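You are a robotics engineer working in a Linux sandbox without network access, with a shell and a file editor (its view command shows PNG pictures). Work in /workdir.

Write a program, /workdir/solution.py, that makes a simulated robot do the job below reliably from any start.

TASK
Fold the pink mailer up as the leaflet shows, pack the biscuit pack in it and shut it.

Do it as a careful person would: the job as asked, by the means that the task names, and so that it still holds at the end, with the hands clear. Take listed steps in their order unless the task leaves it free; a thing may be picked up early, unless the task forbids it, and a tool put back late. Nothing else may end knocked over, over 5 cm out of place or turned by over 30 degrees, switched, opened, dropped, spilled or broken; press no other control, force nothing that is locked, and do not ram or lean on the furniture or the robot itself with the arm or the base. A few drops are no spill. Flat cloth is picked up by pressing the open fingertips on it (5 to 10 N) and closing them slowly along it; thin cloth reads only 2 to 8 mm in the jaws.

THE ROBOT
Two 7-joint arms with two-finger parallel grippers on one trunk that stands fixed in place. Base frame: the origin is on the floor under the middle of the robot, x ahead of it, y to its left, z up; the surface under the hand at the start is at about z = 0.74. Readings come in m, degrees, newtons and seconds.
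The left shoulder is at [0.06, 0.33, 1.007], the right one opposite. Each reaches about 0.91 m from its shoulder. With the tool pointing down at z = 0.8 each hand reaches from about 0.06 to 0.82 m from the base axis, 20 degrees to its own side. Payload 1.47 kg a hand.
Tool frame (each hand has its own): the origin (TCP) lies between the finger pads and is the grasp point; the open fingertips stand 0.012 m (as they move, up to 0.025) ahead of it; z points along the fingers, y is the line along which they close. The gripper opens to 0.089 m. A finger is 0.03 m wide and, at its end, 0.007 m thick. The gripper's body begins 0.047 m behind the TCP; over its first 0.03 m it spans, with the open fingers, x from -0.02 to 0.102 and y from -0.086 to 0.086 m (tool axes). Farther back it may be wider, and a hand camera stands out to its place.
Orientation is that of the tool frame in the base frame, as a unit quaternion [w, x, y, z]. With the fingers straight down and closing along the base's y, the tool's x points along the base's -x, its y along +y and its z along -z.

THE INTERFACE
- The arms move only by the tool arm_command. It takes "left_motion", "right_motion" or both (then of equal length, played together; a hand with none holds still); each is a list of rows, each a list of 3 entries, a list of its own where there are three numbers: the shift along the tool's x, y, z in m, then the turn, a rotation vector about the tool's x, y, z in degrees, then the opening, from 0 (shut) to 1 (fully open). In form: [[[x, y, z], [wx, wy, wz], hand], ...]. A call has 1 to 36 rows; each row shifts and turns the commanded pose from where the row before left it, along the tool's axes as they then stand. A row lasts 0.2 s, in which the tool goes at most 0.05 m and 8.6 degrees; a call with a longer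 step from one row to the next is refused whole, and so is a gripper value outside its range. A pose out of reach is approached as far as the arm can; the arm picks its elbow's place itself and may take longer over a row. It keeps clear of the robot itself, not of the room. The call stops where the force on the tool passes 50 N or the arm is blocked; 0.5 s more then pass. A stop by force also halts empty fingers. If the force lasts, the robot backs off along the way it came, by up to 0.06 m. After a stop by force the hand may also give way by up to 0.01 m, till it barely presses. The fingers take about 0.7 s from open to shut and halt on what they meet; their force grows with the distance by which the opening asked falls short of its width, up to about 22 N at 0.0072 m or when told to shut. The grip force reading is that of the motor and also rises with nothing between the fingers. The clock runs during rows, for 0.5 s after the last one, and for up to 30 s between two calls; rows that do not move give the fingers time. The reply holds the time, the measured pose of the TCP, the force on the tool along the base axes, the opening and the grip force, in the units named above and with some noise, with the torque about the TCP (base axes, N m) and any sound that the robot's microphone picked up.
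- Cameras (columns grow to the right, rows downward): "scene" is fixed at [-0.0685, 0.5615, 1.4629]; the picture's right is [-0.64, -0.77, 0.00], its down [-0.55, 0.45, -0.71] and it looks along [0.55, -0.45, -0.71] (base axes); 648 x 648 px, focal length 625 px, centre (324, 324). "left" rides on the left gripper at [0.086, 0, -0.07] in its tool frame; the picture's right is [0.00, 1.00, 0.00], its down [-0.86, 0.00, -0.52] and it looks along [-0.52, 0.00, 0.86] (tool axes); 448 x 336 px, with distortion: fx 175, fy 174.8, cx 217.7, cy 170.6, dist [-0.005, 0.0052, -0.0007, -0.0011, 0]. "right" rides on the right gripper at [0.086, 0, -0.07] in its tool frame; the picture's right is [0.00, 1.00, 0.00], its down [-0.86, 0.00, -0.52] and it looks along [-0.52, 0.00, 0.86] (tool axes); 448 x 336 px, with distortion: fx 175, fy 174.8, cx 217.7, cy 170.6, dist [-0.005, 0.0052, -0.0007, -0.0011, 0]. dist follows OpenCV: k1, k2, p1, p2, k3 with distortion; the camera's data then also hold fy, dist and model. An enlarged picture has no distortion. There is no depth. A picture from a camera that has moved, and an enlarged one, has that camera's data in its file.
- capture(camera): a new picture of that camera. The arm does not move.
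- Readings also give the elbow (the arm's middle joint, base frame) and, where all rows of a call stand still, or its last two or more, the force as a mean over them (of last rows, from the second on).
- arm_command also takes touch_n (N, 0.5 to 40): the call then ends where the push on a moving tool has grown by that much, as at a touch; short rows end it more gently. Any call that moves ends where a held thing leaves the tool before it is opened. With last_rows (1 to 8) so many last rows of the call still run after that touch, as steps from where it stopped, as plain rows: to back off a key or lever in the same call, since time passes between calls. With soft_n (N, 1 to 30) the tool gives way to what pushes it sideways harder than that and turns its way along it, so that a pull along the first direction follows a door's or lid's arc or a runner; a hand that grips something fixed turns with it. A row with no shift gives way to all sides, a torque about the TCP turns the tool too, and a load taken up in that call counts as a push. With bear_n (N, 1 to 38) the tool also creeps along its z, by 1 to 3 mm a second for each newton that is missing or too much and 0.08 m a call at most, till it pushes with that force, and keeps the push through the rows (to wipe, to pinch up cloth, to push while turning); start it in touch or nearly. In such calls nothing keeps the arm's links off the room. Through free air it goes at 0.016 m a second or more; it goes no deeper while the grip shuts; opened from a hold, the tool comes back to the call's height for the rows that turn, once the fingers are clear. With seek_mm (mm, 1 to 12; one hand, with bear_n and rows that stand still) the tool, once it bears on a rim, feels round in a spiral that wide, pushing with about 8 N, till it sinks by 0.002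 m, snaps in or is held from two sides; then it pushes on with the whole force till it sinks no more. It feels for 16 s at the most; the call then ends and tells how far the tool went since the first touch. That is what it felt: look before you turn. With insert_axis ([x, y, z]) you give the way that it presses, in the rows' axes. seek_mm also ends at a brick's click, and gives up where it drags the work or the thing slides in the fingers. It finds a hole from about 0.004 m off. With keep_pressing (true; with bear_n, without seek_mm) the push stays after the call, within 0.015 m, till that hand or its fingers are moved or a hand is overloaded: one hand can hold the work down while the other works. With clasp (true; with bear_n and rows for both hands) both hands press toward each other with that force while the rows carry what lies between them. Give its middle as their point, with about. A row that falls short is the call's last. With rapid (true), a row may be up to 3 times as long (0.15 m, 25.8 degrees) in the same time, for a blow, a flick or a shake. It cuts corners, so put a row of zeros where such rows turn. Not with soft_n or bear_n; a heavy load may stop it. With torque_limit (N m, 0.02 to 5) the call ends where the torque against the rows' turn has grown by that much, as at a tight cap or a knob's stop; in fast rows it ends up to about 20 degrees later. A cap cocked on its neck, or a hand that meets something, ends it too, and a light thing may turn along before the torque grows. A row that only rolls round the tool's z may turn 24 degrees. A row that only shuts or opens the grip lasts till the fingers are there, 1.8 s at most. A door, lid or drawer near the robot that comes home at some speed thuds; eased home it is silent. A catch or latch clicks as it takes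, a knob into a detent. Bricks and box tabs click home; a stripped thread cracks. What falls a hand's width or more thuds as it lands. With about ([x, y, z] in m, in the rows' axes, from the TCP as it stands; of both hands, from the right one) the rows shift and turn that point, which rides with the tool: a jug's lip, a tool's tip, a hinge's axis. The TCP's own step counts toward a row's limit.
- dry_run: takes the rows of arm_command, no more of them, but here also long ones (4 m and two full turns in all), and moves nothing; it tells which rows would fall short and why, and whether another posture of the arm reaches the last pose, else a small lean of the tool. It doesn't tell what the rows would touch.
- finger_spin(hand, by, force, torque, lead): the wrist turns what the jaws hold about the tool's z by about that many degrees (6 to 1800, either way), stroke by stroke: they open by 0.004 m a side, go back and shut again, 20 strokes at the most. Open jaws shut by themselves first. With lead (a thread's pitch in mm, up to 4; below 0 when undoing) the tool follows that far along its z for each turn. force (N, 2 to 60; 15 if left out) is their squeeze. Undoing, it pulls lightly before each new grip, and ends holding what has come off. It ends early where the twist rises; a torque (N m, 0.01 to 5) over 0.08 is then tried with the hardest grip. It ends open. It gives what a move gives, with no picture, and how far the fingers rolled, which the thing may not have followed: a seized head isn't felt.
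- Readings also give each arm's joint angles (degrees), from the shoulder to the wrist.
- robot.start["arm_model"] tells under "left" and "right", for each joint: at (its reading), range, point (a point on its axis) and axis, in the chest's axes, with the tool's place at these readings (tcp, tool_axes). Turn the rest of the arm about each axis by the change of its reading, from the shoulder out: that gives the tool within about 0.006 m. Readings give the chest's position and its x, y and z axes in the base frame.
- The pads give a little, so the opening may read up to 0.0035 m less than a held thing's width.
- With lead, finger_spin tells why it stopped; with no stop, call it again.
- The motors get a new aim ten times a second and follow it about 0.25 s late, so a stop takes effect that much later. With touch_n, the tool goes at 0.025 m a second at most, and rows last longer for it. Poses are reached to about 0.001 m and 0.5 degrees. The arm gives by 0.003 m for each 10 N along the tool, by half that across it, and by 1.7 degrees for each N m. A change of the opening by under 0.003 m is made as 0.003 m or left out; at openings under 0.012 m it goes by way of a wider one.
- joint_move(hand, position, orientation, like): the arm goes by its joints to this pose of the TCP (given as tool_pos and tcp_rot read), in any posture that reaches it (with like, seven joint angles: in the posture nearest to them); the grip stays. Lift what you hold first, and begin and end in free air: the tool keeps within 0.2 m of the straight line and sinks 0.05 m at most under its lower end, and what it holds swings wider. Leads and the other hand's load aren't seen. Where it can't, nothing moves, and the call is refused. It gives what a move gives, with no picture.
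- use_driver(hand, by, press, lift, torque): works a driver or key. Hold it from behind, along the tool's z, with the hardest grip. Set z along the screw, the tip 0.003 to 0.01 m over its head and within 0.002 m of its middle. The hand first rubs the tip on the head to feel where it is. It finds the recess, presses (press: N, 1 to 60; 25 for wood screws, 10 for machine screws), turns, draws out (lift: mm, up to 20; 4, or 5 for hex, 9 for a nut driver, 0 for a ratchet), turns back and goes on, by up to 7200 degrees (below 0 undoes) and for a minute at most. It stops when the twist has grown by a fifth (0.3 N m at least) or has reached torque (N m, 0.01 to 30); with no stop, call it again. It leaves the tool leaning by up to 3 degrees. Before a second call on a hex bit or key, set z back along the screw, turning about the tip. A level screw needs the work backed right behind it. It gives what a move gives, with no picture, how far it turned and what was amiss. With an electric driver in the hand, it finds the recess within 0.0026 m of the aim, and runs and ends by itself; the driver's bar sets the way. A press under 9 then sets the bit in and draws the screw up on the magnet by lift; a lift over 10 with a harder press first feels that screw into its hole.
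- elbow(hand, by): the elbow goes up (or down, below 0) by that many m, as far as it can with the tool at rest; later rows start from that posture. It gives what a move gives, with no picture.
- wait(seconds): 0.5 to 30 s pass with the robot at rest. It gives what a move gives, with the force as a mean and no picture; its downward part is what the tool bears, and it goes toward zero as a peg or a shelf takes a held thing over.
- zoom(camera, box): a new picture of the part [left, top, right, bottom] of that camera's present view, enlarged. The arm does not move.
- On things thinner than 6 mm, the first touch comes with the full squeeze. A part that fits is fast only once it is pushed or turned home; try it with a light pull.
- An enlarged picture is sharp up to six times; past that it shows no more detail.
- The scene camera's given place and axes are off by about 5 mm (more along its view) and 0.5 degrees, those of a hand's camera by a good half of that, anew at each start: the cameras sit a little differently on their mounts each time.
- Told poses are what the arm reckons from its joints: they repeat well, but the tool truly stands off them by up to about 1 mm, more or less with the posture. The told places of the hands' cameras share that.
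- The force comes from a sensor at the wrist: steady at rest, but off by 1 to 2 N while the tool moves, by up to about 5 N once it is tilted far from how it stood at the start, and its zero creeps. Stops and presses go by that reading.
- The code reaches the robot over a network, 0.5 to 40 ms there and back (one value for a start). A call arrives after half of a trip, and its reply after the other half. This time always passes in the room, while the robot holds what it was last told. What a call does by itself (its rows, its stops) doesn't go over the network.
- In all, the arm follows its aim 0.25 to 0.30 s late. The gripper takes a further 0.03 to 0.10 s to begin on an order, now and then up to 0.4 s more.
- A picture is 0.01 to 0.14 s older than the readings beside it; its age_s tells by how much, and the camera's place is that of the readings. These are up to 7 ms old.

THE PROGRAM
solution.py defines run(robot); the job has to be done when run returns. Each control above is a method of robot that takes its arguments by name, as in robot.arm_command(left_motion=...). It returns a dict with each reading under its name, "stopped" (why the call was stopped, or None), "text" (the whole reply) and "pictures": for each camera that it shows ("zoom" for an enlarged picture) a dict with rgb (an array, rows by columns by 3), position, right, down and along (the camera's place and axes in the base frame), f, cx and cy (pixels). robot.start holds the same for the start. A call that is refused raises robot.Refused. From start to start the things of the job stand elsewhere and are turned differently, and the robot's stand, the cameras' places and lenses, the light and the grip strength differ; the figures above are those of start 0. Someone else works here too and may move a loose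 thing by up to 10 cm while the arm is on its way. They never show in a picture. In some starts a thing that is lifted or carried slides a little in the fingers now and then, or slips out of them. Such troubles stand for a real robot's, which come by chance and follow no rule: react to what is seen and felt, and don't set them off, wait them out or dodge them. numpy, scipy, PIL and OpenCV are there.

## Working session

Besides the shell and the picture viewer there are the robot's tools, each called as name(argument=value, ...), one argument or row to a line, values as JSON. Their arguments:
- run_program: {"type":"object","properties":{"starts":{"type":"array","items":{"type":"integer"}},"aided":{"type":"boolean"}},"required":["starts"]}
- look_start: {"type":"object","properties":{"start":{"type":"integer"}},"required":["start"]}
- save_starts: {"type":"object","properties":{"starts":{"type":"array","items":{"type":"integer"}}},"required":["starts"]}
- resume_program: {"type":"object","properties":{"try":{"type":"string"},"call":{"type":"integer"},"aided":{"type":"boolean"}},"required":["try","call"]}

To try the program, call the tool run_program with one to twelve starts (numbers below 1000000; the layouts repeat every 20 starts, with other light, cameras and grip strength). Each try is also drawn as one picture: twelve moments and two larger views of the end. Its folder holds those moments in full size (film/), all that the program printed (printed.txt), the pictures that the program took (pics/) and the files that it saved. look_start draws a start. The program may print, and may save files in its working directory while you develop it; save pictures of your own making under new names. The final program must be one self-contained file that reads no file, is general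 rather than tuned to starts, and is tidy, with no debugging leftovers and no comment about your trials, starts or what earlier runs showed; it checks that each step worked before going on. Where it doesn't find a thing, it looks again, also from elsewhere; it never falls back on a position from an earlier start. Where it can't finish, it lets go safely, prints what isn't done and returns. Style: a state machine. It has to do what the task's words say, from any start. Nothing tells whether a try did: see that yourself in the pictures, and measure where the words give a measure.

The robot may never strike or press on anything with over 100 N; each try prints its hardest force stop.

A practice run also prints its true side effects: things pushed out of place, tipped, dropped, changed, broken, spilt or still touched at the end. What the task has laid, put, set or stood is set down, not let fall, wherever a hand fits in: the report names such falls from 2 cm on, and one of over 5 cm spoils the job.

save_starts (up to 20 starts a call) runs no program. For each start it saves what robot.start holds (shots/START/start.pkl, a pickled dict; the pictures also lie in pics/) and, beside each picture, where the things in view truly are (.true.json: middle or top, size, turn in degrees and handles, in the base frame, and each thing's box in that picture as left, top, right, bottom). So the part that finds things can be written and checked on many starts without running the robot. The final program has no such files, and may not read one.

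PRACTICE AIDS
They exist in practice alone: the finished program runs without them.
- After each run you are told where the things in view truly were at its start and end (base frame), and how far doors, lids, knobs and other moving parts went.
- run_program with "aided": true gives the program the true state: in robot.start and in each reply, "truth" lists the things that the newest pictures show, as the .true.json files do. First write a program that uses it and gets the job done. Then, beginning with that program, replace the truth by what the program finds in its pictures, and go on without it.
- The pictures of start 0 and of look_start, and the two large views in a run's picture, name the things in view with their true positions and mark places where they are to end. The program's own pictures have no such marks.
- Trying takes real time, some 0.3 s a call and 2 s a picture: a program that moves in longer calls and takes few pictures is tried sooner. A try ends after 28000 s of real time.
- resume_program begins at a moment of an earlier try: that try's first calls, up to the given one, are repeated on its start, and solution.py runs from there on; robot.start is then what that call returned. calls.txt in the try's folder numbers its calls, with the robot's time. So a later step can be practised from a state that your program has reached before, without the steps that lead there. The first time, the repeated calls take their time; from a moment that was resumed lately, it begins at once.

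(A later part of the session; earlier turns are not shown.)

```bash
                         0.03 * np.maximum(0, np.maximum(low + 20 - joints, joints - high + 20))]

        fits = [least_squares(misfit, [swivel, 20, 0, 120, 0, pitch, roll], bounds=(low, high), max_nfev=30)
                for pitch in (50, -45) for roll in (-120, 0, 120)]
        return min(fits, key=lambda fit: fit.cost).x

    def swing(self, hand, step):
        """Go through free air by the joints, into the best posture for the step."""
        *xyz, w = Rotation.from_matrix(step.axes).as_quat().tolist()
        self.reading = self.robot.joint_move(hand=hand, position=(step.point / 1000).tolist(),
                                             orientation=[w, *xyz], like=self.posture(hand, step).tolist())
        self.goal[hand] = Step(step.point, step.axes, self.goal[hand].opening)
        if self.reading['stopped']:
            self.settle(hand, self.goal[hand].opening)
            raise Setback(self.reading['stopped'])
        if step.opening != self.goal[hand].opening:
            self.move(hand, Step(opening=step.opening))


E
cat > p4.py <<'E'
# ---------------------------------------------------------------- the job

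WORK_PLACE = (410, 200, -25)
GIVE = np.array([0.9, 0.9, 0.45])
PACK_WIDTH = 50
TRIES = 5


class Job:
    """The state machine. A state does one step, checks it and returns the state to go on with."""

    def __init__(self, robot):
        self.robot = robot
        self.arms = Arms(robot)
        self.eyes = Eyes(robot)
        self.mailer = None
        self.holding = {}
        self.tries = Counter()

    def run(self, state=('survey',)):
        lost = False
        while state:
            self.tries[state] += 1
            if self.tries[state] > TRIES:
                print('Not done: gave up at the step "%s"; the steps after it are left too.'
                      % ' '.join(state).replace('_', ' '))
                break
            try:
                if lost and self.mailer:
                    self.find_again()
                lost = False
                state = getattr(self, state[0])(*state[1:])
            except (Setback, self.robot.Refused) as trouble:
                print('Setback in "%s": %s' % (' '.join(state).replace('_', ' '), trouble))
                self.back_off()
                lost = True
        else:
            print('The mailer is folded, packed and shut.')
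        self.back_off()

    # ---- places, holds and looks

    def park(self, hand):
        point, camera = {'left': ((400, 470, 1000), 140), 'right': ((400, -150, 1020), 130)}[hand]
        self.arms.swing(hand, Step(np.array(point, float), tool_axes(camera), 0))

    def back_off(self):
        """Open, draw both hands back along their fingers and take them well clear."""
        arms = self.arms
        for hand in sorted(SIDE, key=lambda hand: hand in self.holding):
            try:
                if hand in self.holding:
                    self.let_go(hand)
                point, axes, opening, _ = arms.goal[hand]
                if point[2] < TABLE + 230:
                    if 1.5 < arms.width(hand) and opening < 0.05:
                        arms.move(hand, Step(opening=min(1, (arms.width(hand) + 15) / SPAN), rows=3))
                    point = point - axes[:, 2] * 60
                    arms.move(hand, Step(point), Step(np.r_[point[:2], max(point[2], TABLE + 240)]), speed=120)
                self.park(hand)
            except (Setback, self.robot.Refused) as trouble:
                print(f'The {hand} hand could not get clear: {trouble}')

    def let_go(self, hand):
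        if hand in self.holding:
            _, way_out = self.holding.pop(hand)
            self.arms.move(hand, *way_out, speed=80)

    def press_down(self, hand, u, v, axes, force):
        """Pin the flat card to the table with the shut fingers, without shoving it sideways."""
        m, arms = self.mailer, self.arms
        if self.holding.get(hand, [None])[0] == (u, v):
            return
        above = m.tip((u, v, 50), axes)
        if hand in self.holding:
            self.let_go(hand)
        else:
            arms.swing(hand, m.tip((u, v, 130), axes))
        clear = m.tip((u, v, CARD + 2 + 14 * abs(axes[2, 0]) + 5 * abs(axes[2, 1])), axes)
        arms.move(hand, above, clear, STILL)
        self.holding[hand] = (u, v), [Step(clear.point + Z, rows=3), above]
        zero = arms.force(hand)
        outward = (clear.point - arms.shoulder(hand)) * [1, 1, 0]
        give = 0.27 * outward / np.linalg.norm(outward) + 0.5 * Z
        arms.move(hand, arms.shifted(hand, -2 * Z), arms.shifted(hand, -2 * Z - give * force, rows=3), STILL)
        for _ in range(5):
            lack = force * Z - (arms.force(hand) - zero)
            if abs(lack[2]) < 0.12 * force and np.hypot(*lack[:2]) < 1.5:
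                return
            change = -give * lack[2] - 0.5 * lack * [1, 1, 0]
            arms.move(hand, arms.shifted(hand, np.clip(change, -6, 6), rows=2), STILL)
        raise Setback('the card is not pinned down')

    def pinch(self, hand, name, point, axes, opening, width):
        """Take a standing wall between the fingers."""
        m, arms = self.mailer, self.arms
        if self.holding.get(hand, [None])[0] == name:
            return
        self.let_go(hand)
        grip = m.tip(point, axes, opening)
        above = grip._replace(point=grip.point - axes[:, 2] * 105)
        arms.swing(hand, above)
        arms.move(hand, grip, m.tip(point, axes, rows=4), STILL)
        self.holding[hand] = name, self.way_out(hand, opening)
        if abs(arms.width(hand) - width) > 0.6 * width:
            raise Setback(f'the {name} is not between the fingers')

    def way_out(self, hand, opening):
        point, axes, *_ = self.arms.goal[hand]
        return [Step(point, axes, opening, 3), Step(point - axes[:, 2] * 50), Step(point - axes[:, 2] * 110)]

    def hold_front(self, hand):
        m = self.mailer
        if hand == 'left':
            self.let_go_of_front('right')
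            self.pinch(hand, 'front wall', (-52.5, 50, 24), m.aim(90, 20, 90), 0.45, CARD)
            self.clear_away('right')
        else:
            self.pinch(hand, 'front wall', (-52.5, -72, 20), m.aim(90, 8, -90), 0.45, CARD)

    def let_go_of_front(self, hand):
        if self.holding.get(hand, [None])[0] == 'front wall':
            self.clear_away(hand)

    def clear_away(self, hand):
        if hand in self.holding:
            self.let_go(hand)
            self.arms.swing(hand, self.lookout(hand))

    def lookout(self, hand):
        m = self.mailer
        return m.tip((10, 160 * SIDE[hand], 215), m.aim(160 if hand == 'left' else 180))

    def look(self, hands, *creases):
        self.eyes.measure(self.mailer, hands, creases)
        return self.mailer.angles

    def inspect(self, hand, *creases):
        """Look at the mailer from above the hand's own side of it."""
        step = self.lookout(hand)
        if np.linalg.norm(self.arms.goal[hand].point - step.point) > 10:
            self.arms.swing(hand, step)
        return self.look([hand], *creases)

    def find_again(self):
        pass

    # ---- lifting an edge that lies flat

    def engage(self, edge, axes, force):
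        """Set the front finger's pad on the table and against the blank's front edge."""
        m, arms = self.mailer, self.arms

        def at(depth, height, rows=1):
            return m.tip((edge[0] + depth, edge[1], height), axes, 0.5, 180, rows=rows)

        arms.move('right', at(-8, 40), at(-8, 2.5), STILL)
        zero = arms.force('right')
        for height in np.arange(0.5, -4, -1):
            arms.move('right', at(-8, height), STILL)
            felt = (arms.force('right') - zero)[2]
            if felt > 0.6:
                break
        height += 0.4 * felt - 0.2
        depth = 0.8 * force
        arms.move('right', at(0, height), at(depth, height, 3), STILL)
        for _ in range(4):
            felt = -(arms.force('right') - zero) @ m.axes[:, 0]
            if felt > 0.88 * force:
                return depth, height
            depth += min(3, 0.8 * (force - felt))
            arms.move('right', at(depth, height), STILL)
        raise Setback('the finger finds no hold on the front edge')

    def lift_edge(self, hinge, v, push, pull, top, speed):
        """Swing the front edge up about a crease by friction alone, and ease it down again."""
        m, arms = self.mailer, self.arms
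        axes, length = m.aim(90, 5, 180), hinge + 105.2
        arms.swing('right', m.tip((-113, v, 120), axes, 0.5, 180))
        self.look(SIDE, 'front', 'back')
        depth, height = self.engage((-105.2, v), axes, push + (hinge > 0))

        def at(angle, share=1.0, pull=pull):
            c, s = cos_sin(angle)
            along, across = np.array([-c, 0, s]), np.array([s, 0, c])
            load = pull * min(1, angle / 14) * across - push * along
            give = [share * depth / push, 0, GIVE[2]]
            return m.tip(np.array([hinge, v, height]) + length * along + load * give, axes, 0.5, 180)

        arms.move('right', *map(at, np.arange(3, top + 1, 3)), STILL, speed=speed)
        arms.move('right', *(at(angle, 0.8, min(pull, 2)) for angle in range(top - 9, 19, -7)), speed=2 * speed)
        off = arms.goal['right'].point - 25 * m.axes[:, 0]
        arms.move('right', Step(off), m.tip((-113, v, 120), axes, 0.5, 180))

    # ---- states

    def survey(self):
        """Find the flat blank, and from several views of it how the cameras really sit."""
        arms = self.arms
        self.mailer = m = self.eyes.find_blank()
        views = []
        self.park('left')
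        for hand, s in (('right', -1), ('left', 1)):
            for point, aim in (((130, 50 * s, 215), (140, 12, -40)), ((10, 30 * s, 210), (10, 18, 190 - 50 * s))):
                arms.swing(hand, m.tip(point, m.aim(*aim)))
                views.append(self.eyes.view(hand, m))
            if hand == 'right':
                self.park(hand)
        self.eyes.calibrate(m, views)
        return ('crease_back',)

    def crease_back(self):
        """Turn the front of the blank up like a page, so that the lid end will stand off the table."""
        m = self.mailer
        self.press_down('left', 72, -60, m.aim(90, 32, 0), 25)
        self.lift_edge(52.5, -60, 7 + self.tries[('crease_back',)], 1.6, 54, 60)
        self.press_down('left', 18, -60, m.aim(90, 28, 0), 28)
        return ('crease_front',) if self.look(SIDE, 'back')['back'] > 12 else ('crease_back',)

    def crease_front(self):
        """Lift the front wall far enough for a finger to get under it."""
        m = self.mailer
        self.press_down('left', 18, -60, m.aim(90, 28, 0), 28)
        self.lift_edge(-52.5, -60, 12 + self.tries[('crease_front',)], 4.7, 45, 30)
        self.press_down('left', 24, 62, m.aim(90, 28, 0), 28)
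        return ('fold_front',) if self.look(SIDE, 'front', 'back')['front'] > 10 else ('crease_front',)

    def fold_front(self):
        """Fold the front wall well past upright and keep it there, so that it springs back to upright."""
        m, arms, v = self.mailer, self.arms, -60
        self.press_down('left', 24, 62, m.aim(90, 28, 0), 28)
        axes = m.aim(90, 5, 180)

        def at(angle):
            point, normal = folded('front', (-105.2 + 13 * (angle >= 85), v, 0), {'front': angle})
            point = point - 13 * Z * (angle < 85) - 4 * GIVE * normal
            return m.tip(np.maximum(point, [-np.inf, -np.inf, 2]), axes, 0.5, 180)

        arms.swing('right', m.tip((-113, v, 120), axes, 0.5, 180))
        arms.move('right', m.tip((-115, v, 60), axes, 0.5, 180), m.tip((-115, v, 3), axes, 0.5, 180))
        arms.move('right', *map(at, (15, 22, 30, 40, 50, 60, 75, 90, 105, 120, 135, 145, 155)), STILL, speed=60)
        arms.wait(8)
        arms.move('right', *map(at, (140, 120, 100, 80, 60)), speed=60)
        arms.move('right', m.tip((-80, v, 90), axes, 0.5, 180), m.tip((-100, v, 150), axes, 0.5, 180))
        m.angles.update({'front': 86, 'left front ear': -10, 'right front ear': -10})
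        return ('fold_back',) if self.look(SIDE, 'front', 'back')['front'] > 78 else ('fold_front',)

    def fold_back(self):
        """Get under the raised lid end, push it over and fold the back wall well past upright."""
        m, arms, v = self.mailer, self.arms, -35
        self.press_down('right', -8, -124, m.aim(90, 45, -90), 28)
        self.let_go('left')

        def under_edge(angle, depth, lean):
            edge, _ = folded('back', (253, v, 0), {'back': angle})
            c, s = cos_sin(lean)
            return m.tip(edge + 13.5 * np.array([c, 0, -s]) - depth * np.array([s, 0, c]), m.aim(90, lean, 0))

        def on_face(angle, radius, lean):
            return m.touch('back', 52.5 + radius, v, m.aim(90, lean, 0), {'back': angle})

        start = under_edge(12, 28, 8)
        behind = start.point + 8 * m.axes[:, 0]
        arms.move('left', m.tip((40, 80, 150), m.aim(90, 15, 0)), start._replace(point=behind + 140 * Z),
                  Step(behind), start)
        arms.move('left', *(under_edge(*row) for row in (
            (22, 26, 10), (32, 24, 14), (42, 21, 18), (52, 18, 20), (62, 15, 20))), *(on_face(*row) for row in (
                (72, 186, 22), (84, 184, 30), (96, 175, 38), (106, 130, 40), (114, 80, 40), (122, 42, 38),
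                (134, 42, 32))), speed=120)
        arms.move('left', on_face(146, 42, 30), on_face(154, 42, 30), on_face(162, 42, 30), STILL, speed=30)
        arms.wait(8)
        arms.move('left', *(on_face(angle, 42, lean) for angle, lean in (
            (145, 30), (130, 34), (115, 38), (100, 42), (85, 45))), m.tip((110, v, 50), m.aim(90, 45, 0)), speed=60)
        arms.move('left', m.tip((150, v, 90), m.aim(90, 25, 0)), m.tip((150, 190, 200), m.aim(90, 10, 90)))
        arms.swing('left', m.tip((30, 190, 215), m.aim(130)))
        m.angles.update({'back': 86, 'left back ear': -15, 'right back ear': -15})
        return ('carry',) if self.look(['left'], 'front', 'back', 'lid')['back'] > 78 else ('fold_back',)

    def carry(self):
        """Slide the mailer by its front wall to where both hands reach all round it."""
        m, arms = self.mailer, self.arms
        self.park('left')
        self.hold_front('right')
        x, y, heading = WORK_PLACE
        m.put(np.clip(x, m.origin[0] - 30, m.origin[0] + 100), y, heading)
        arms.move('right', m.tip((-52.5, -72, 20), m.aim(90, 8, -90)), STILL, speed=100, spin=15)
        self.holding['right'] = 'front wall', self.way_out('right', 0.45)
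        m.angles['front'] = 90
        self.inspect('left', 'back', 'lid')
        arrived = np.hypot(m.origin[1] - y, 3 * (m.heading - heading)) < 20
        if not arrived:
            self.let_go('right')
        return ('fold_ear', 'left', 'back') if arrived else ('carry',)

    def fold_ear(self, hand, wall):
        """Sweep an ear nearly flat against its wall, from where it springs back to square."""
        m, arms, s = self.mailer, self.arms, SIDE[hand]
        self.hold_front(OTHER[hand])
        ear = f'{hand} {wall} ear'
        angles = dict(self.inspect(hand, wall, 'lid', ear))
        if wall == 'back':
            axes, u, top = m.aim(180, 48, 112 * s), 66.5, 167
        else:
            axes, u, top = m.aim(180, 30 * (s > 0), 90 * s), -65.5, 163

        def at(angle):
            return m.touch(ear, u, s * (126 + 0.16 * max(0, 30 - angle)), axes, {**angles, ear: angle})

        start = at(-28)
        aside = start.point + m.axes @ [0, 45 * s * (wall == 'back'), 30]
        arms.swing(hand, start._replace(point=aside + m.axes @ [0, 20 * s, 80]))
        arms.move(hand, Step(aside), start)
        arms.move(hand, *map(at, (0, 25, 50, 75, 100, 120, 140, top)), STILL, speed=80)
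        arms.wait(3 * self.tries['fold_ear', hand, wall])
        arms.move(hand, *map(at, (140, 110, 80, 60)), Step(at(60).point + m.axes @ [0, 40 * s, 70]), speed=100)
        m.angles[ear] = 92
        if self.inspect(hand, wall, 'lid', ear)[ear] < 84:
            return 'fold_ear', hand, wall
        if wall == 'back':
            return 'fold_ear', hand, 'front'
        return ('fold_ear', 'right', 'back') if hand == 'left' else ('square_back',)

    def square_back(self):
        """Bring the back wall upright, so that its ears lie low enough for the sides to roll over them."""
        m, arms = self.mailer, self.arms
        self.hold_front('left')
        if self.inspect('right', 'back', 'lid')['back'] < 85:
            axes = m.aim(180)
            arms.move('right', *(m.tip(point, axes) for point in ((40, -130, 235), (140, -55, 235), (140, -55, 172))))
            arms.move('right', m.tip((56 - 6 * self.tries[('square_back',)], -55, 172), axes), STILL,
                      m.tip((100, -55, 172), axes), speed=80)
            arms.move('right', m.tip((100, -55, 235), axes), self.lookout('right'))
            if self.look(['right'], 'back', 'lid')['back'] < 82:
                return ('square_back',)
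        return 'raise_side', 'right'

    def hold_for_side(self, hand):
        if hand == 'right':
            self.hold_front('left')
        else:
            self.pinch('right', 'right wall', (-27, -89.8, 24), self.mailer.aim(180), 0.4, 9.5)
            self.clear_away('left')

    def raise_side(self, hand):
        """Take a side up by its edge with the outer finger's pad; it curls as it rises."""
        m, arms, s, holder = self.mailer, self.arms, SIDE[hand], OTHER[hand]
        self.hold_for_side(hand)
        self.inspect(hand, 'back', 'lid')
        axes, held = m.aim(180, 7, 90 * s), arms.goal[holder]

        def at_edge(depth, height=1.5, rows=1):
            return m.tip((-27, s * (205.8 - depth), height), axes, 1, 90 * s, rows=rows)

        def at(outer, top, inner, below, opening):
            over = outer + top + inner > 83
            point, _ = folded(f'{hand} inner', (-27, s * (205.8 - below * over), 0), side_angles(hand, outer, top, inner))
            return m.tip(point - Z * below * (not over) - s * depth * Y, axes, opening, 90 * s)

        arms.move(hand, at_edge(-12, 80))
        arms.move_both({hand: [at_edge(-8), STILL], holder: [Step(held.point + 7 * Z)]})
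        zero = arms.force(hand)
        for depth in np.arange(-1, 8, 1.5):
            arms.move(hand, at_edge(depth, rows=2), STILL)
            felt = s * (arms.force(hand) - zero) @ m.axes[:, 1]
            if felt > 1.5:
                break
        depth += 0.55 * (4 - felt)
        path = [at(*row) for row in (
            (1, 3, 3, 4, 1), (3, 7, 7, 4, 1), (6, 12, 11, 4, 1), (12, 17, 14, 4, 1), (20, 21, 14, 5, 1),
            (30, 23, 14, 7, 0.8), (40, 24, 14, 10, 0.6), (52, 25, 14, 13, 0.4), (65, 26, 14, 14, 0.3),
            (78, 30, 14, 13, 0.3), (91, 38, 14, 12, 0.3), (91, 48, 14, 10, 0.3))]
        arms.move_both({hand: [at_edge(depth), path[0]._replace(rows=3), STILL], holder: [held._replace(rows=4)]})
        arms.move(hand, *path[1:], STILL, speed=60)
        arms.move(hand, *path[10:6:-1], m.tip((-27, 175 * s, 85), axes, 0.3, 90 * s),
                  m.tip((-27, 175 * s, 125), axes, 0.3, 90 * s), speed=100)
        m.angles.update(side_angles(hand, 48, 22, 4))
        standing = self.inspect(hand, *side_angles(hand, 0, 0, 0))[f'{hand} outer'] > 35
        return 'roll_side' if standing else 'raise_side', hand

    def roll_side(self, hand):
        """Roll a side over the ears with the inner finger, then pinch it and push its tabs home."""
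        m, arms, s = self.mailer, self.arms, SIDE[hand]
        self.hold_for_side(hand)
        axes = m.aim(180)

        def at(outer, top, inner, radius):
            point, normal = folded(f'{hand} inner', (-27, s * (153.1 + radius), 0), side_angles(hand, outer, top, inner))
            level = s * normal[1]
            point = point + normal * (max(3.25 * abs(level), 10.25 * level - 12 * normal[2]) - 1.5)
            gap = 62 if top + inner <= 95 else max(0, 91.45 - s * point[1])
            return m.tip(point, axes, gap / SPAN, -90 * s, 3.25)

        def on_wall(height, opening=0, rows=4):
            return m.tip((-27, 89.8 * s, height), axes, opening, rows=rows)

        arms.move(hand, *(m.tip((-27, 178 * s, height), axes, 0.7, -90 * s, 3.25) for height in (150, 68)))
        arms.move(hand, *(at(*row) for row in (
            (62, 28, 5, 24), (78, 30, 5, 24), (92, 35, 10, 26), (92, 55, 15, 30), (92, 75, 15, 35), (92, 90, 15, 39),
            (91, 90, 35, 41), (91, 90, 50, 42))), speed=60)
        arms.move(hand, *(at(*row)._replace(rows=3) for row in ((91, 90, 62, 42), (91, 90, 72, 38), (91, 90, 81, 35))),
                  STILL, on_wall(21), STILL, speed=60)
        clicked = False
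        for height in range(14, -3, -4):
            arms.move(hand, on_wall(height), STILL)
            if clicked:
                break
            clicked = 'click' in arms.heard
        arms.move(hand, on_wall(18, rows=2), on_wall(18, 0.3, 3), on_wall(90, 0.3), m.tip((-27, 130 * s, 150), axes))
        m.angles.update(side_angles(hand, 90, 84, 96), back=89)
        angles = self.inspect(hand, 'lid', *side_angles(hand, 0, 0, 0))
        if not clicked:
            return 'roll_side', hand
        return ('raise_side', 'left') if hand == 'right' else ('fold_wing', 'left')

    def fold_wing(self, hand):
        """Sweep a wing round with the front finger and squeeze it to the lid, which the rear finger backs."""
        m, arms, s = self.mailer, self.arms, SIDE[hand]
        self.hold_for_side(hand)
        wing, axes = f'{hand} wing', m.aim(-90 * s, 60, 90 * s)

        def at(angle, lid):
            point, normal = folded(wing, (153.6, 116 * s, 0), {'back': 90, 'lid': lid, wing: angle})
            point = point - 15 * m.axes.T @ axes[:, 0] + 3.25 * abs(normal[0]) * normal
            return m.tip(point, axes, (60 if angle < 100 else 51.25 - point[0]) / SPAN, 180, 3.25)

        path = [at(*row) for row in ((-12, 0), (15, 8), (35, 9), (55, 7), (75, 3), (95, 0), (115, 0), (132, 0),
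                                     (148, 0), (165, 0))]
        arms.swing(hand, path[0]._replace(point=path[0].point + m.axes @ [-20, 80 * s, 60]))
        arms.move(hand, Step(path[0].point + m.axes @ [5, 40 * s, 0]), path[0])
        arms.move(hand, *path[1:], STILL, speed=60)
        arms.wait(4 * self.tries['fold_wing', hand])
        arms.move(hand, *path[8:3:-1], Step(path[4].point + m.axes @ [0, 50 * s, 30]), speed=80)
        arms.move(hand, Step(path[4].point + m.axes @ [-20, 80 * s, 70], opening=0))
        m.angles[wing] = 93
        if self.inspect(hand, 'lid', wing)[wing] < 89:
            return 'fold_wing', hand
        return ('fold_wing', 'right') if hand == 'left' else ('fold_tuck',)

    def fold_tuck(self):
        """Pinch the tuck flap and crease it, laying the lid back so that the pack can go in."""
        m, arms = self.mailer, self.arms
        self.hold_front('left')
        angles = self.inspect('right', 'lid', 'tuck')

        def at(lid, tuck, opening=0, radius=17):
            point, _ = folded('tuck', (207.2 + radius, -25, CARD / 2), {'back': 90, 'lid': lid, 'tuck': tuck})
            return m.tip(point, m.aim(90, lid + tuck, 180), opening)

        lid, tuck = angles['lid'], angles['tuck']
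        arms.move('right', at(lid, tuck, 0.4, 85), at(lid, tuck, 0.4), at(lid, tuck)._replace(rows=4))
        arms.move('right', at(-15, max(tuck, 18)), at(-30, max(tuck, 40)), at(-42, 60), at(-47, 78), STILL, speed=60)
        arms.wait(3)
        arms.move('right', at(-35, 58), at(-21, 38), at(-21, 38, 0.4)._replace(rows=3), at(-21, 38, 0.4, 85), speed=80)
        m.angles.update(lid=-21, tuck=38)
        angles = self.inspect('right', 'lid', 'tuck')
        return ('pack',) if angles['lid'] < -13 and angles['tuck'] > 22 else ('fold_tuck',)

    def pack(self):
        """Take the pack across its width and set it down in the box."""
        m, arms = self.mailer, self.arms
        self.let_go('left')
        arms.swing('left', m.tip((-10, 270, 220), m.aim(150)))
        self.park('right')
        centre, along = self.eyes.find_pack()
        camera = (along + 10) % 180 - 10
        axes = tool_axes(camera)

        def over(height, opening, rows=1):
            return Step(np.r_[centre[:2], TABLE + height + finger_reach(0.56)], axes, opening, rows)

        arms.swing('right', over(110, 0.95))
        self.eyes.view('right')
        arms.move('right', over(40, 0.95), over(8, 0.95), over(8, 0, 4), STILL)
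        arms.move('right', over(30, 0), STILL, speed=100)
        self.look(['left'], 'lid', 'tuck')

        def at(u, v, height, opening=0, rows=1):
            return m.tip((u, v, height), m.aim(90), 0.56)._replace(opening=opening, rows=rows)

        arms.move('right', at(-30, -260, 40), at(-30, -190, 85), at(-30, -60, 85), at(-22, 0, 85), STILL, speed=150)
        self.eyes.view('right')
        arms.move('right', at(-8, 0, 70), at(-4, 0, 50), at(-4, 0, 10), STILL, speed=80)
        arms.move('right', at(-4, 0, 10, 0.68, 4), STILL, at(-4, 0, 55, 0.68), at(-30, 0, 90, 0.68),
                  at(-40, -150, 150, 0.68))
        self.inspect('right', 'lid', 'tuck')
        return ('shut',)

    def shut(self):
        """Fold the tuck flap down with a fingertip and swing the lid on it until the flap is in the box."""
        m, arms = self.mailer, self.arms
        axes = m.aim(165)
        arms.swing('left', m.tip((20, 90, 260), axes))
        angles = self.look(SIDE, 'lid', 'tuck')
        lid, tuck = angles['lid'], angles['tuck']

        def at(lid, tuck, back=0, up=0, radius=25):
            angles = {'back': 90, 'lid': lid, 'tuck': tuck}
            if lid + tuck < 90:
                point = folded('tuck', (253, 0, 0), angles)[0] + (45.8 - radius) * X
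            else:
                point = folded('tuck', (207.2 + radius, 0, 0), angles)[0]
            return m.tip(point + [back - 15, 0, up], axes)

        arms.move('left', at(lid, tuck, 0, 35), at(lid, tuck, 0, 5))
        first = [at(lid + (15 - lid) * part, tuck + (72 - tuck) * part, 0, -2) for part in np.linspace(0, 1, 6)]
        arms.move('left', *first, at(24, 84, 1, -2), STILL, speed=50)
        axes_stop = m.aim(0, 35, -30)
        stop = m.touch('back', 82.5, 0, axes_stop, {'back': 90})
        arms.swing('right', stop._replace(point=stop.point + m.axes @ [70, -90, 90]))
        arms.move('right', Step(stop.point + m.axes @ [40, -20, 30]), Step(stop.point + m.axes @ [15, 0, 0]))
        arms.move('right', stop, speed=50)
        arms.move('left', *(at(*row) for row in ((35, 92, 2, -2), (48, 98, 3, -2), (56, 103, 4, -2), (62, 107, 4, -2),
                                                 (68, 106, 4, -1), (75, 104, 3, -1))), STILL, speed=60)
        arms.move('left', arms.shifted('left', m.axes @ [-15, 0, 3]), speed=50)
        arms.move('right', Step(stop.point + m.axes @ [40, -20, 30]), Step(stop.point + m.axes @ [60, -100, 120]))
        arms.move('left', m.tip((-80, 0, 120), axes))
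        m.angles.update(lid=75, tuck=101)
        self.inspect('right', 'lid', 'tuck')
        return ('press_lid',)

    def press_lid(self):
        """Press the lid home and see that it stays down."""
        m, arms = self.mailer, self.arms
        axes = m.aim(165)
        arms.move('left', m.tip((-25, 0, 125), axes))
        arms.move('left', m.tip((-25, 0, 54.5), axes), STILL, speed=50)
        arms.wait(2)
        arms.move('left', m.tip((-25, 0, 90), axes), self.lookout('left'))
        m.angles.update(lid=90, tuck=90)
        return None if self.look(SIDE, 'lid')['lid'] > 86 else ('press_lid',)


def run(robot):
    Job(robot).run()
E
cat > p2.py <<'E'
# ---------------------------------------------------------------- the eyes

class Eyes:
    def __init__(self, robot):
        self.robot = robot

    def view(self, hand, mailer=None):
        return self.robot.zoom(camera=hand, box=[0, 0, 448, 336])['pictures']['zoom']


E
cat > dev.py <<'E'


# ================================================================ dev
import pickle, builtins, traceback
np.set_printoptions(precision=1, suppress=True, linewidth=200)
_log = open('log.txt', 'w')
def print(*a):
    _log.write(' '.join(str(x) for x in a).replace('[ ', '[').replace('  ', ' ') + '\n'); _log.flush()
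TN = {'front wall': 'front', 'back wall': 'back', 'lid': 'lid', 'tuck flap': 'tuck'}
for _s in SIDE:
    TN.update({f'{_s} front ear': f'{_s} front ear', f'{_s} back ear': f'{_s} back ear', f'{_s} lid wing': f'{_s} wing',
               f'{_s} outer wall': f'{_s} outer', f'{_s} wall top': f'{_s} top', f'{_s} inner wall': f'{_s} inner'})
def ab(n): return ''.join(w[0] for w in n.split()).upper()
class Spy:
    def __init__(s, robot):
        s.r = robot; s.Refused = robot.Refused; s.start = dict(robot.start); s.n = 0; s.T = {}; s.ang = {}; s.clock = 0
        if 'arm_model' not in s.start:
            st = pickle.load(open('/workdir/shots/19/start.pkl', 'rb')); s.start['arm_model'] = st['arm_model']
        s.note(robot.start); s.last = robot.start
    def note(s, r):
        t = r.get('truth')
        if t:
            t = t['things'] if isinstance(t, dict) else t
            s.now = {x['name'].replace('pink mailer ', ''): x for x in t}; s.T.update(s.now)
            s.ang.update({TN[n]: x['now'] for n, x in s.now.items() if n in TN and 'now' in x})
        if 'clock' in r: s.clock = r['clock']; s.last = r
    def __getattr__(s, name):
        def call(**kw):
            r = getattr(s.r, name)(**kw); s.n += 1; s.note(r)
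            if r.get('stopped'): print('  STOP', s.n, r['stopped'][:110])
            h = re.findall(r'^heard.*', r.get('text', ''), re.M)
            if h: print('  ', s.n, *h)
            if name == 'joint_move' and VERBOSE: print('  jm', kw['hand'][0], np.round(kw['like']).astype(int), np.round(np.array(r[kw['hand'] + '_joint angles']) - kw['like']).astype(int))
            if name == 'arm_command' and VERBOSE:
                o = []
                for h in SIDE:
                    if h + '_motion' in kw:
                        f = np.array(r[h + '_contact_force']); q = np.array(r[h + '_joint angles'])
                        if np.linalg.norm(f) > 1.5 or abs(q[2]) > 25: o += [h[0], (JOB.mailer.axes.T @ f) if JOB.mailer else f, 'w%.1f' % (r[h + '_width'] * 1000)] + ([q.astype(int)] if abs(q[2]) > 25 else [])
                if o: print('  ', s.n, *o)
            if name in ('zoom', 'capture'):
                pic = r['pictures']['zoom' if name == 'zoom' else kw['camera']]
                m = JOB.mailer
                pickle.dump(dict(pic=pic, cam=kw['camera'], now=getattr(s, 'now', {}), T=dict(s.T), ang=dict(s.ang), state=STATE[0], tag=TAG[0], reading={k: v for k, v in s.last.items() if k.startswith(('left', 'right'))},
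                                 belief=(m.origin.copy(), m.heading, dict(m.angles)) if m else None), open('v%03d.pkl' % s.n, 'wb'))
            return r
        return call
    def pose(s):
        m = s.T['pink mailer']; return m['centre'][0] * 1000, m['centre'][1] * 1000, (m['yaw'] + 90 + 180) % 360 - 180
STATE = [None]; TAG = [None]; VERBOSE = 1
def show(spy):
    m = spy.T.get('pink mailer')
    return ('%.0f %.0f %.0f t%s ' % (*spy.pose(), m['tilt']) if m else '') + ' '.join('%s=%.0f' % (ab(n), a) for n, a in sorted(spy.ang.items()) if abs(a - SHOWN.get(n, 0)) > 1.5 and not SHOWN.update({n: a}))
SHOWN = {}
class TrueEyes(Eyes):
    def find_blank(s): return Mailer(*s.robot.pose())
    def calibrate(s, m, views): m.put(*s.robot.pose())
    def measure(s, m, hands, creases):
        TAG[0] = (s.robot.n, tuple(creases))
        for h in hands: s.view(h, m)
        TAG[0] = None
        m.put(*s.robot.pose()); m.angles.update(s.robot.ang); print('  look', s.robot.n, show(s.robot))
    def find_pack(s):
        s.view('right'); t = s.robot.T['biscuit pack']; print('  pack', t['centre'], t['yaw'])
        return np.array(t['centre']) * 1000, t['yaw']
def _wrap(name):
    f = getattr(Job, name)
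    def g(self, *a):
        STATE[0] = (name, *a); print('==', name, *a, 'call', self.robot.n, 't=%.0f' % self.robot.clock)
        if self.mailer: pickle.dump(dict(state=STATE[0], mailer=vars(self.mailer), holding={h: (n, [tuple(x) for x in w]) for h, (n, w) in self.holding.items()}, goal={h: tuple(g) for h, g in self.arms.goal.items()}, n=self.robot.n, T=self.robot.T, ang=self.robot.ang, model=self.arms.model, eyes={k: v for k, v in vars(self.eyes).items() if k != 'robot'}), open('s%03d.pkl' % self.robot.n, 'wb'))
        if STOP_AT and STOP_AT(STATE[0], self): raise SystemExit
        return f(self, *a)
    setattr(Job, name, g)
for _n in 'survey crease_back crease_front fold_front fold_back carry fold_ear square_back raise_side roll_side fold_wing fold_tuck pack shut press_lid'.split(): _wrap(_n)
STOP_AT = None; RESUME = None; TRUTH = True; HOOK = None
def run(robot):
    global JOB
    st = pickle.load(open(RESUME, 'rb')) if RESUME else None
    if st and 'left_tool_pos' not in robot.start: robot.start = {**robot.start, **robot.arm_command(left_motion=[[[0, 0, 0], [0, 0, 0], float(st['goal']['left'][2])]])}; st['n'] += 1
    spy = Spy(robot); JOB = job = Job(spy); state = ('survey',)
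    if TRUTH: job.eyes = TrueEyes(spy)
    if st:
        job.mailer = Mailer(0, 0, 0); vars(job.mailer).update(st['mailer']); state = st['state']; spy.n = st['n']; spy.T = {**st['T'], **spy.T}; spy.ang = {**st['ang'], **spy.ang}
        job.holding = {h: (n, [Step(*x) for x in w]) for h, (n, w) in st['holding'].items()}; job.arms.goal = {h: Step(*g) for h, g in st['goal'].items()}
        job.arms.model = st['model']; vars(job.eyes).update(st['eyes'])
    try:
        if HOOK: state = HOOK(job) or state
        job.run(state)
    except SystemExit: pass
    except Exception: print(traceback.format_exc())
    print('end t=%.0f' % spy.clock, show(spy))
E
cd ..; cat > B <<'E'
#!/bin/bash
# dev build; extra python lines as arguments
cd /workdir; cat src/p1.py src/p2.py src/p3.py src/p4.py src/dev.py > solution.py; for a in "$@"; do echo "$a" >> solution.py; done; python -m py_compile solution.py
E
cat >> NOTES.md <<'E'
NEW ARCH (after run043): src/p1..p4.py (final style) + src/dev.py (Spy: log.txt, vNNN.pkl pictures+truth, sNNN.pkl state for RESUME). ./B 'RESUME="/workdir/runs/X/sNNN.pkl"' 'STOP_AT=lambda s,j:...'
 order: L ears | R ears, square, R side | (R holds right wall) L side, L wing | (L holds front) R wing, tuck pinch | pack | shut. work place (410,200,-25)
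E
./B "STOP_AT=lambda s,j: sum(j.tries.values())-len(j.tries)>=1"; python - <<'E'
import pickle,numpy as np,time
st=pickle.load(open('/workdir/shots/19/start.pkl','rb'))
exec(open('/workdir/src/p1.py').read()+open('/workdir/src/p3.py').read())
class R: start=st
a=Arms(R)
for h in SIDE:
    p,ax=a.forward(h,st[h+'_joint angles']); print(p-a.point(h),turn_between(ax,a.goal[h].axes))
print(np.round(tool_axes(180),2))
P=pickle.load(open('/workdir/poses.pkl','rb'))
t=time.time()
for hand,s in(('right',-1),('left',1)):
  for point,aim in (((130,50*s,215),(140,12,-40)),((10,30*s,210),(10,18,190-50*s)),((-113,-60,120),(90,5,180)) if s<0 else ((18,-60,130),(90,28,0)),((-8,-124,130),(90,45,-90)) if s<0 else ((30,190,215),(130,0,0))):
    Q=[]
    for k in (1,2,3,6,8,13,18):
        m=Mailer(P[k][0]*1000,P[k][1]*1000,np.degrees(P[k][2])); Q.append(a.posture(hand,m.tip(point,m.aim(*aim))))
    Q=np.array(Q); print(hand,aim,' '.join('%d..%d'%(x,y) for x,y in zip(Q.min(0),Q.max(0))))
print(time.time()-t)
E
```

```text
[-0.12534926 -0.38558668 -0.21213564] [-0.0511276   0.00262339 -0.0871045 ]
[-0.28125603 -0.10275696 -0.81885197] [-0.13318415 -0.0498979   0.04758195]
[[-1.  0.  0.]
 [ 0.  1.  0.]
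 [ 0.  0. -1.]]
right (140, 12, -40) 34..45 5..61 0..11 22..108 0..12 68..97 -120..-92
right (10, 18, 240) 48..61 -21..13 0..0 103..143 -5..14 39..49 4..64
right (90, 5, 180) 56..75 -17..12 0..0 116..150 -6..-3 43..50 -57..0
right (90, 45, -90) 25..52 -31..20 0..1 111..169 -89..89 -35..60 -122..44
left (140, 12, -40) 11..36 -7..14 -3..3 94..121 -5..0 76..80 152..174
left (10, 18, 140) 11..44 -57..-28 0..0 148..164 -3..12 43..55 11..60
left (90, 28, 0) 17..42 2..19 0..0 104..126 9..19 74..83 106..125
left (130, 0, 0) -12..18 -48..-13 0..0 129..153 0..0 64..74 114..152
8.454193592071533
```

```bash
cd /workdir; python - <<'E'
s=open('src/p4.py').read()
s=s.replace("(((130, 50 * s, 215), (140, 12, -40)), ((10, 30 * s, 210), (10, 18, 190 - 50 * s)))","(((90, 50 * s, 215), (140 - 10 * s, 0, 0)), ((40, 30 * s, 210), (10, 10, 190 - 50 * s)))")
open('src/p4.py','w').write(s)
E
./B "STOP_AT=lambda s,j: sum(j.tries.values())-len(j.tries)>=1"
```

```text
(no output)
```

run_program(
  starts=[0,6],
  aided=true,
)

```text
start 0: the program ran to its end; ended at 51 s after 30 calls; force stops 0; side effects: none; picture: runs/044_start0/film.png
truly, at the start (base frame, m): pink mailer middle [0.37, 0.193, 0.741], turned -100.0 degrees; biscuit pack middle [0.523, -0.147, 0.75], turned 0.0 degrees; pink mailer inside top [0.374, 0.192, 0.743], turned -100.0 degrees; pink mailer right inner wall middle [0.339, 0.016, 0.741], turned to 0.0 degrees (shut 90.0, open 0.0); pink mailer right back ear middle [0.427, 0.068, 0.741], turned to 0.0 degrees (shut 90.0, open 0.0); pink mailer right lid wing middle [0.507, 0.066, 0.741], turned to 0.0 degrees (shut 90.0, open 0.0); pink mailer right wall top middle [0.344, 0.045, 0.741], turned to 0.0 degrees (shut 90.0, open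 0.0); pink mailer right outer wall middle [0.349, 0.075, 0.741], turned to -0.0 degrees (shut 90.0, open 0.0); pink mailer left wall top middle [0.396, 0.34, 0.741], turned to 0.0 degrees (shut 90.0, open 0.0); pink mailer left inner wall middle [0.401, 0.369, 0.741], turned to 0.0 degrees (shut 90.0, open 0.0); pink mailer left outer wall middle [0.39, 0.311, 0.741], turned to -0.0 degrees (shut 90.0, open 0.0); pink mailer left back ear middle [0.466, 0.29, 0.741], turned to 0.0 degrees (shut 90.0, open 0.0); pink mailer left front ear middle [0.313, 0.317, 0.741], turned to -0.0 degrees (shut 90.0, open 0.0); pink mailer right front ear middle [0.274, 0.095, 0.741], turned to -0.0 degrees (shut 90.0, open 0.0); pink mailer left lid wing middle [0.542, 0.265, 0.741], turned to 0.0 degrees (shut 90.0, open 0.0); pink mailer lid middle [0.524, 0.166, 0.741], turned to -0.0 degrees (shut 90.0, open 0.0)
truly, at the end (base frame, m): pink mailer middle [0.37, 0.193, 0.741], turned -100.0 degrees; biscuit pack middle [0.523, -0.147, 0.75], turned 0.0 degrees; pink mailer inside top [0.374, 0.192, 0.743], turned -100.0 degrees; pink mailer right front ear middle [0.274, 0.096, 0.742], turned to -0.0 degrees (shut 90.0, open 0.0); pink mailer right outer wall middle [0.349, 0.075, 0.742], turned to 1.0 degrees (shut 90.0, open 0.0); pink mailer front wall middle [0.292, 0.207, 0.742], turned to 0.3 degrees (shut 90.0, open 0.0); pink mailer right wall top middle [0.344, 0.045, 0.742], turned to -0.0 degrees (shut 90.0, open 0.0); pink mailer right back ear middle [0.426, 0.069, 0.746], turned to 0.5 degrees (shut 90.0, open 0.0); pink mailer right inner wall middle [0.338, 0.017, 0.743], turned to -0.0 degrees (shut 90.0, open 0.0); pink mailer back wall middle [0.447,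 0.179, 0.746], turned to 9.3 degrees (shut 90.0, open 0.0); pink mailer left front ear middle [0.313, 0.318, 0.742], turned to -0.0 degrees (shut 90.0, open 0.0); pink mailer left outer wall middle [0.391, 0.311, 0.742], turned to 1.0 degrees (shut 90.0, open 0.0); pink mailer right lid wing middle [0.506, 0.066, 0.759], turned to 0.4 degrees (shut 90.0, open 0.0); pink mailer lid middle [0.522, 0.166, 0.758], turned to 0.2 degrees (shut 90.0, open 0.0); pink mailer left back ear middle [0.465, 0.291, 0.746], turned to 0.0 degrees (shut 90.0, open 0.0); pink mailer left wall top middle [0.396, 0.341, 0.742], turned to -0.0 degrees (shut 90.0, open 0.0)
truly, parts that move: pink mailer right inner wall turns from 90 (shut) to 0 (open) degrees: 0 at the start, 0 to 0 on the way, -0 at the end; pink mailer right back ear turns from 90 (shut) to 0 (open) degrees: 0 at the start, 0 to 0.5 on the way, 0.5 at the end; pink mailer right lid wing turns from 90 (shut) to 0 (open) degrees: 0 at the start, 0 to 0.4 on the way, 0.4 at the end; pink mailer right wall top turns from 90 (shut) to 0 (open) degrees: 0 at the start, 0 to 0 on the way, -0 at the end; pink mailer right outer wall turns from 90 (shut) to 0 (open) degrees: -0 at the start, -0 to 4.5 on the way, 1 at the end; pink mailer left wall top turns from 90 (shut) to 0 (open) degrees: 0 at the start, 0 to 0 on the way, -0 at the end; pink mailer left inner wall turns from 90 (shut) to 0 (open) degrees: 0 at the start, 0 to 0 on the way, 0 at the end; pink mailer left outer wall turns from 90 (shut) to 0 (open) degrees: -0 at the start, -0 to 1.8 on the way, 1 at the end

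start 6: the program ran to its end; ended at 61 s after 34 calls; force stops 0; side effects: none; picture: runs/044_start6/film.png
truly, at the start (base frame, m): pink mailer middle [0.301, 0.161, 0.741], turned -91.0 degrees; biscuit pack middle [0.439, -0.167, 0.75], turned 147.0 degrees; pink mailer inside top [0.305, 0.161, 0.743], turned -91.0 degrees; pink mailer right lid wing middle [0.456, 0.057, 0.741], turned to 0.0 degrees (shut 90.0, open 0.0); pink mailer right back ear middle [0.376, 0.047, 0.741], turned to 0.0 degrees (shut 90.0, open 0.0); pink mailer right inner wall middle [0.297, -0.018, 0.741], turned to 0.0 degrees (shut 90.0, open 0.0); pink mailer right wall top middle [0.297, 0.011, 0.741], turned to 0.0 degrees (shut 90.0, open 0.0); pink mailer right outer wall middle [0.298, 0.041, 0.741], turned to -0.0 degrees (shut 90.0, open 0.0); pink mailer left back ear middle [0.381, 0.272, 0.741], turned to 0.0 degrees (shut 90.0, open 0.0); pink mailer left lid wing middle [0.46, 0.259, 0.741], turned to 0.0 degrees (shut 90.0, open 0.0); pink mailer left wall top middle [0.304, 0.311, 0.741], turned to 0.0 degrees (shut 90.0, open 0.0); pink mailer left outer wall middle [0.303, 0.281, 0.741], turned to -0.0 degrees (shut 90.0, open 0.0); pink mailer left inner wall middle [0.304, 0.34, 0.741], turned to 0.0 degrees (shut 90.0, open 0.0); pink mailer lid middle [0.457, 0.158, 0.741], turned to -0.0 degrees (shut 90.0, open 0.0); pink mailer tuck flap middle [0.531, 0.156, 0.741], turned to -0.0 degrees (shut 90.0, open 0.0); pink mailer back wall middle [0.38, 0.159, 0.741], turned to -0.0 degrees (shut 90.0, open 0.0)
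truly, at the end (base frame, m): pink mailer middle [0.302, 0.161, 0.742], turned -91.0 degrees; biscuit pack middle [0.439, -0.167, 0.75], turned 147.0 degrees; pink mailer inside top [0.306, 0.161, 0.743], turned -91.0 degrees; pink mailer left inner wall middle [0.305, 0.34, 0.742], turned to -0.0 degrees (shut 90.0, open 0.0); pink mailer left wall top middle [0.304, 0.311, 0.742], turned to -0.0 degrees (shut 90.0, open 0.0); pink mailer right inner wall middle [0.299, -0.018, 0.743], turned to -0.0 degrees (shut 90.0, open 0.0); pink mailer left back ear middle [0.381, 0.272, 0.742], turned to 0.0 degrees (shut 90.0, open 0.0); pink mailer left outer wall middle [0.304, 0.281, 0.742], turned to 0.3 degrees (shut 90.0, open 0.0); pink mailer right wall top middle [0.299, 0.011, 0.742], turned to -0.0 degrees (shut 90.0, open 0.0); pink mailer left lid wing middle [0.461, 0.259, 0.742], turned to 0.0 degrees (shut 90.0, open 0.0); pink mailer right back ear middle [0.377, 0.047, 0.742], turned to 0.2 degrees (shut 90.0, open 0.0); pink mailer right lid wing middle [0.457, 0.057, 0.742], turned to 0.2 degrees (shut 90.0, open 0.0); pink mailer right outer wall middle [0.3, 0.041, 0.742], turned to 0.7 degrees (shut 90.0, open 0.0); pink mailer left front ear middle [0.226, 0.275, 0.742], turned to -0.0 degrees (shut 90.0, open 0.0); pink mailer right front ear middle [0.222, 0.05, 0.742], turned to 0.0 degrees (shut 90.0, open 0.0); pink mailer back wall middle [0.381, 0.159, 0.741], turned to -0.0 degrees (shut 90.0, open 0.0)
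truly, parts that move: pink mailer right lid wing turns from 90 (shut) to 0 (open) degrees: 0 at the start, 0 to 0.2 on the way, 0.2 at the end; pink mailer right back ear turns from 90 (shut) to 0 (open) degrees: 0 at the start, 0 to 0.2 on the way, 0.2 at the end; pink mailer right inner wall turns from 90 (shut) to 0 (open) degrees: 0 at the start, 0 to 0 on the way, -0 at the end; pink mailer right wall top turns from 90 (shut) to 0 (open) degrees: 0 at the start, 0 to 0 on the way, -0 at the end; pink mailer right outer wall turns from 90 (shut) to 0 (open) degrees: -0 at the start, -0 to 0.7 on the way, 0.7 at the end; pink mailer left back ear turns from 90 (shut) to 0 (open) degrees: 0 at the start, 0 to 0 on the way, 0 at the end; pink mailer left lid wing turns from 90 (shut) to 0 (open) degrees: 0 at the start, 0 to 0 on the way, 0 at the end; pink mailer left wall top turns from 90 (shut) to 0 (open) degrees: 0 at the start, 0 to 0 on the way, -0 at the end
```

```bash
cd /workdir; for D in $(ls -d runs/* | tail -2); do echo $D; cat $D/log.txt | grep -v ' jm ' | cut -c1-200; done
```

```text
runs/044_start0
== survey call 0 t=0
== crease_back call 12 t=21
  15 l [2.9 -0.6 22.6] w0.0
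  16 l [2.9 0.6 23.6] w0.0
  17 l [-0.  0.8 26.8] w0.0
 look 21 370 193 -10 t0 
  24 r [-7.3 -1.2 1.4] w46.3
  25 r [-8.9 -2.3 2. ] w46.8
  26 r [-7.1 -2.1 4.1] w46.8
Setback in "crease back": a hand fell short of its place
The right hand could not get clear: a hand fell short of its place
== crease_back call 30 t=51
end t=51 370 193 -10 t0 B=9
runs/044_start6
== survey call 0 t=0
== crease_back call 12 t=23
  15 l [0.7 -1.1 23.1] w0.0
 look 19 301 161 -1 t0 
  24 r [-11.3 -1.9  3.7] w45.6
 STOP 25 stopped in row 3 (right hand): the held thing left the tool; the commanded pose is now the measured one
Setback in "crease back": a hand fell short of its place
== crease_back call 34 t=61
end t=61 302 161 -1 t0 
```

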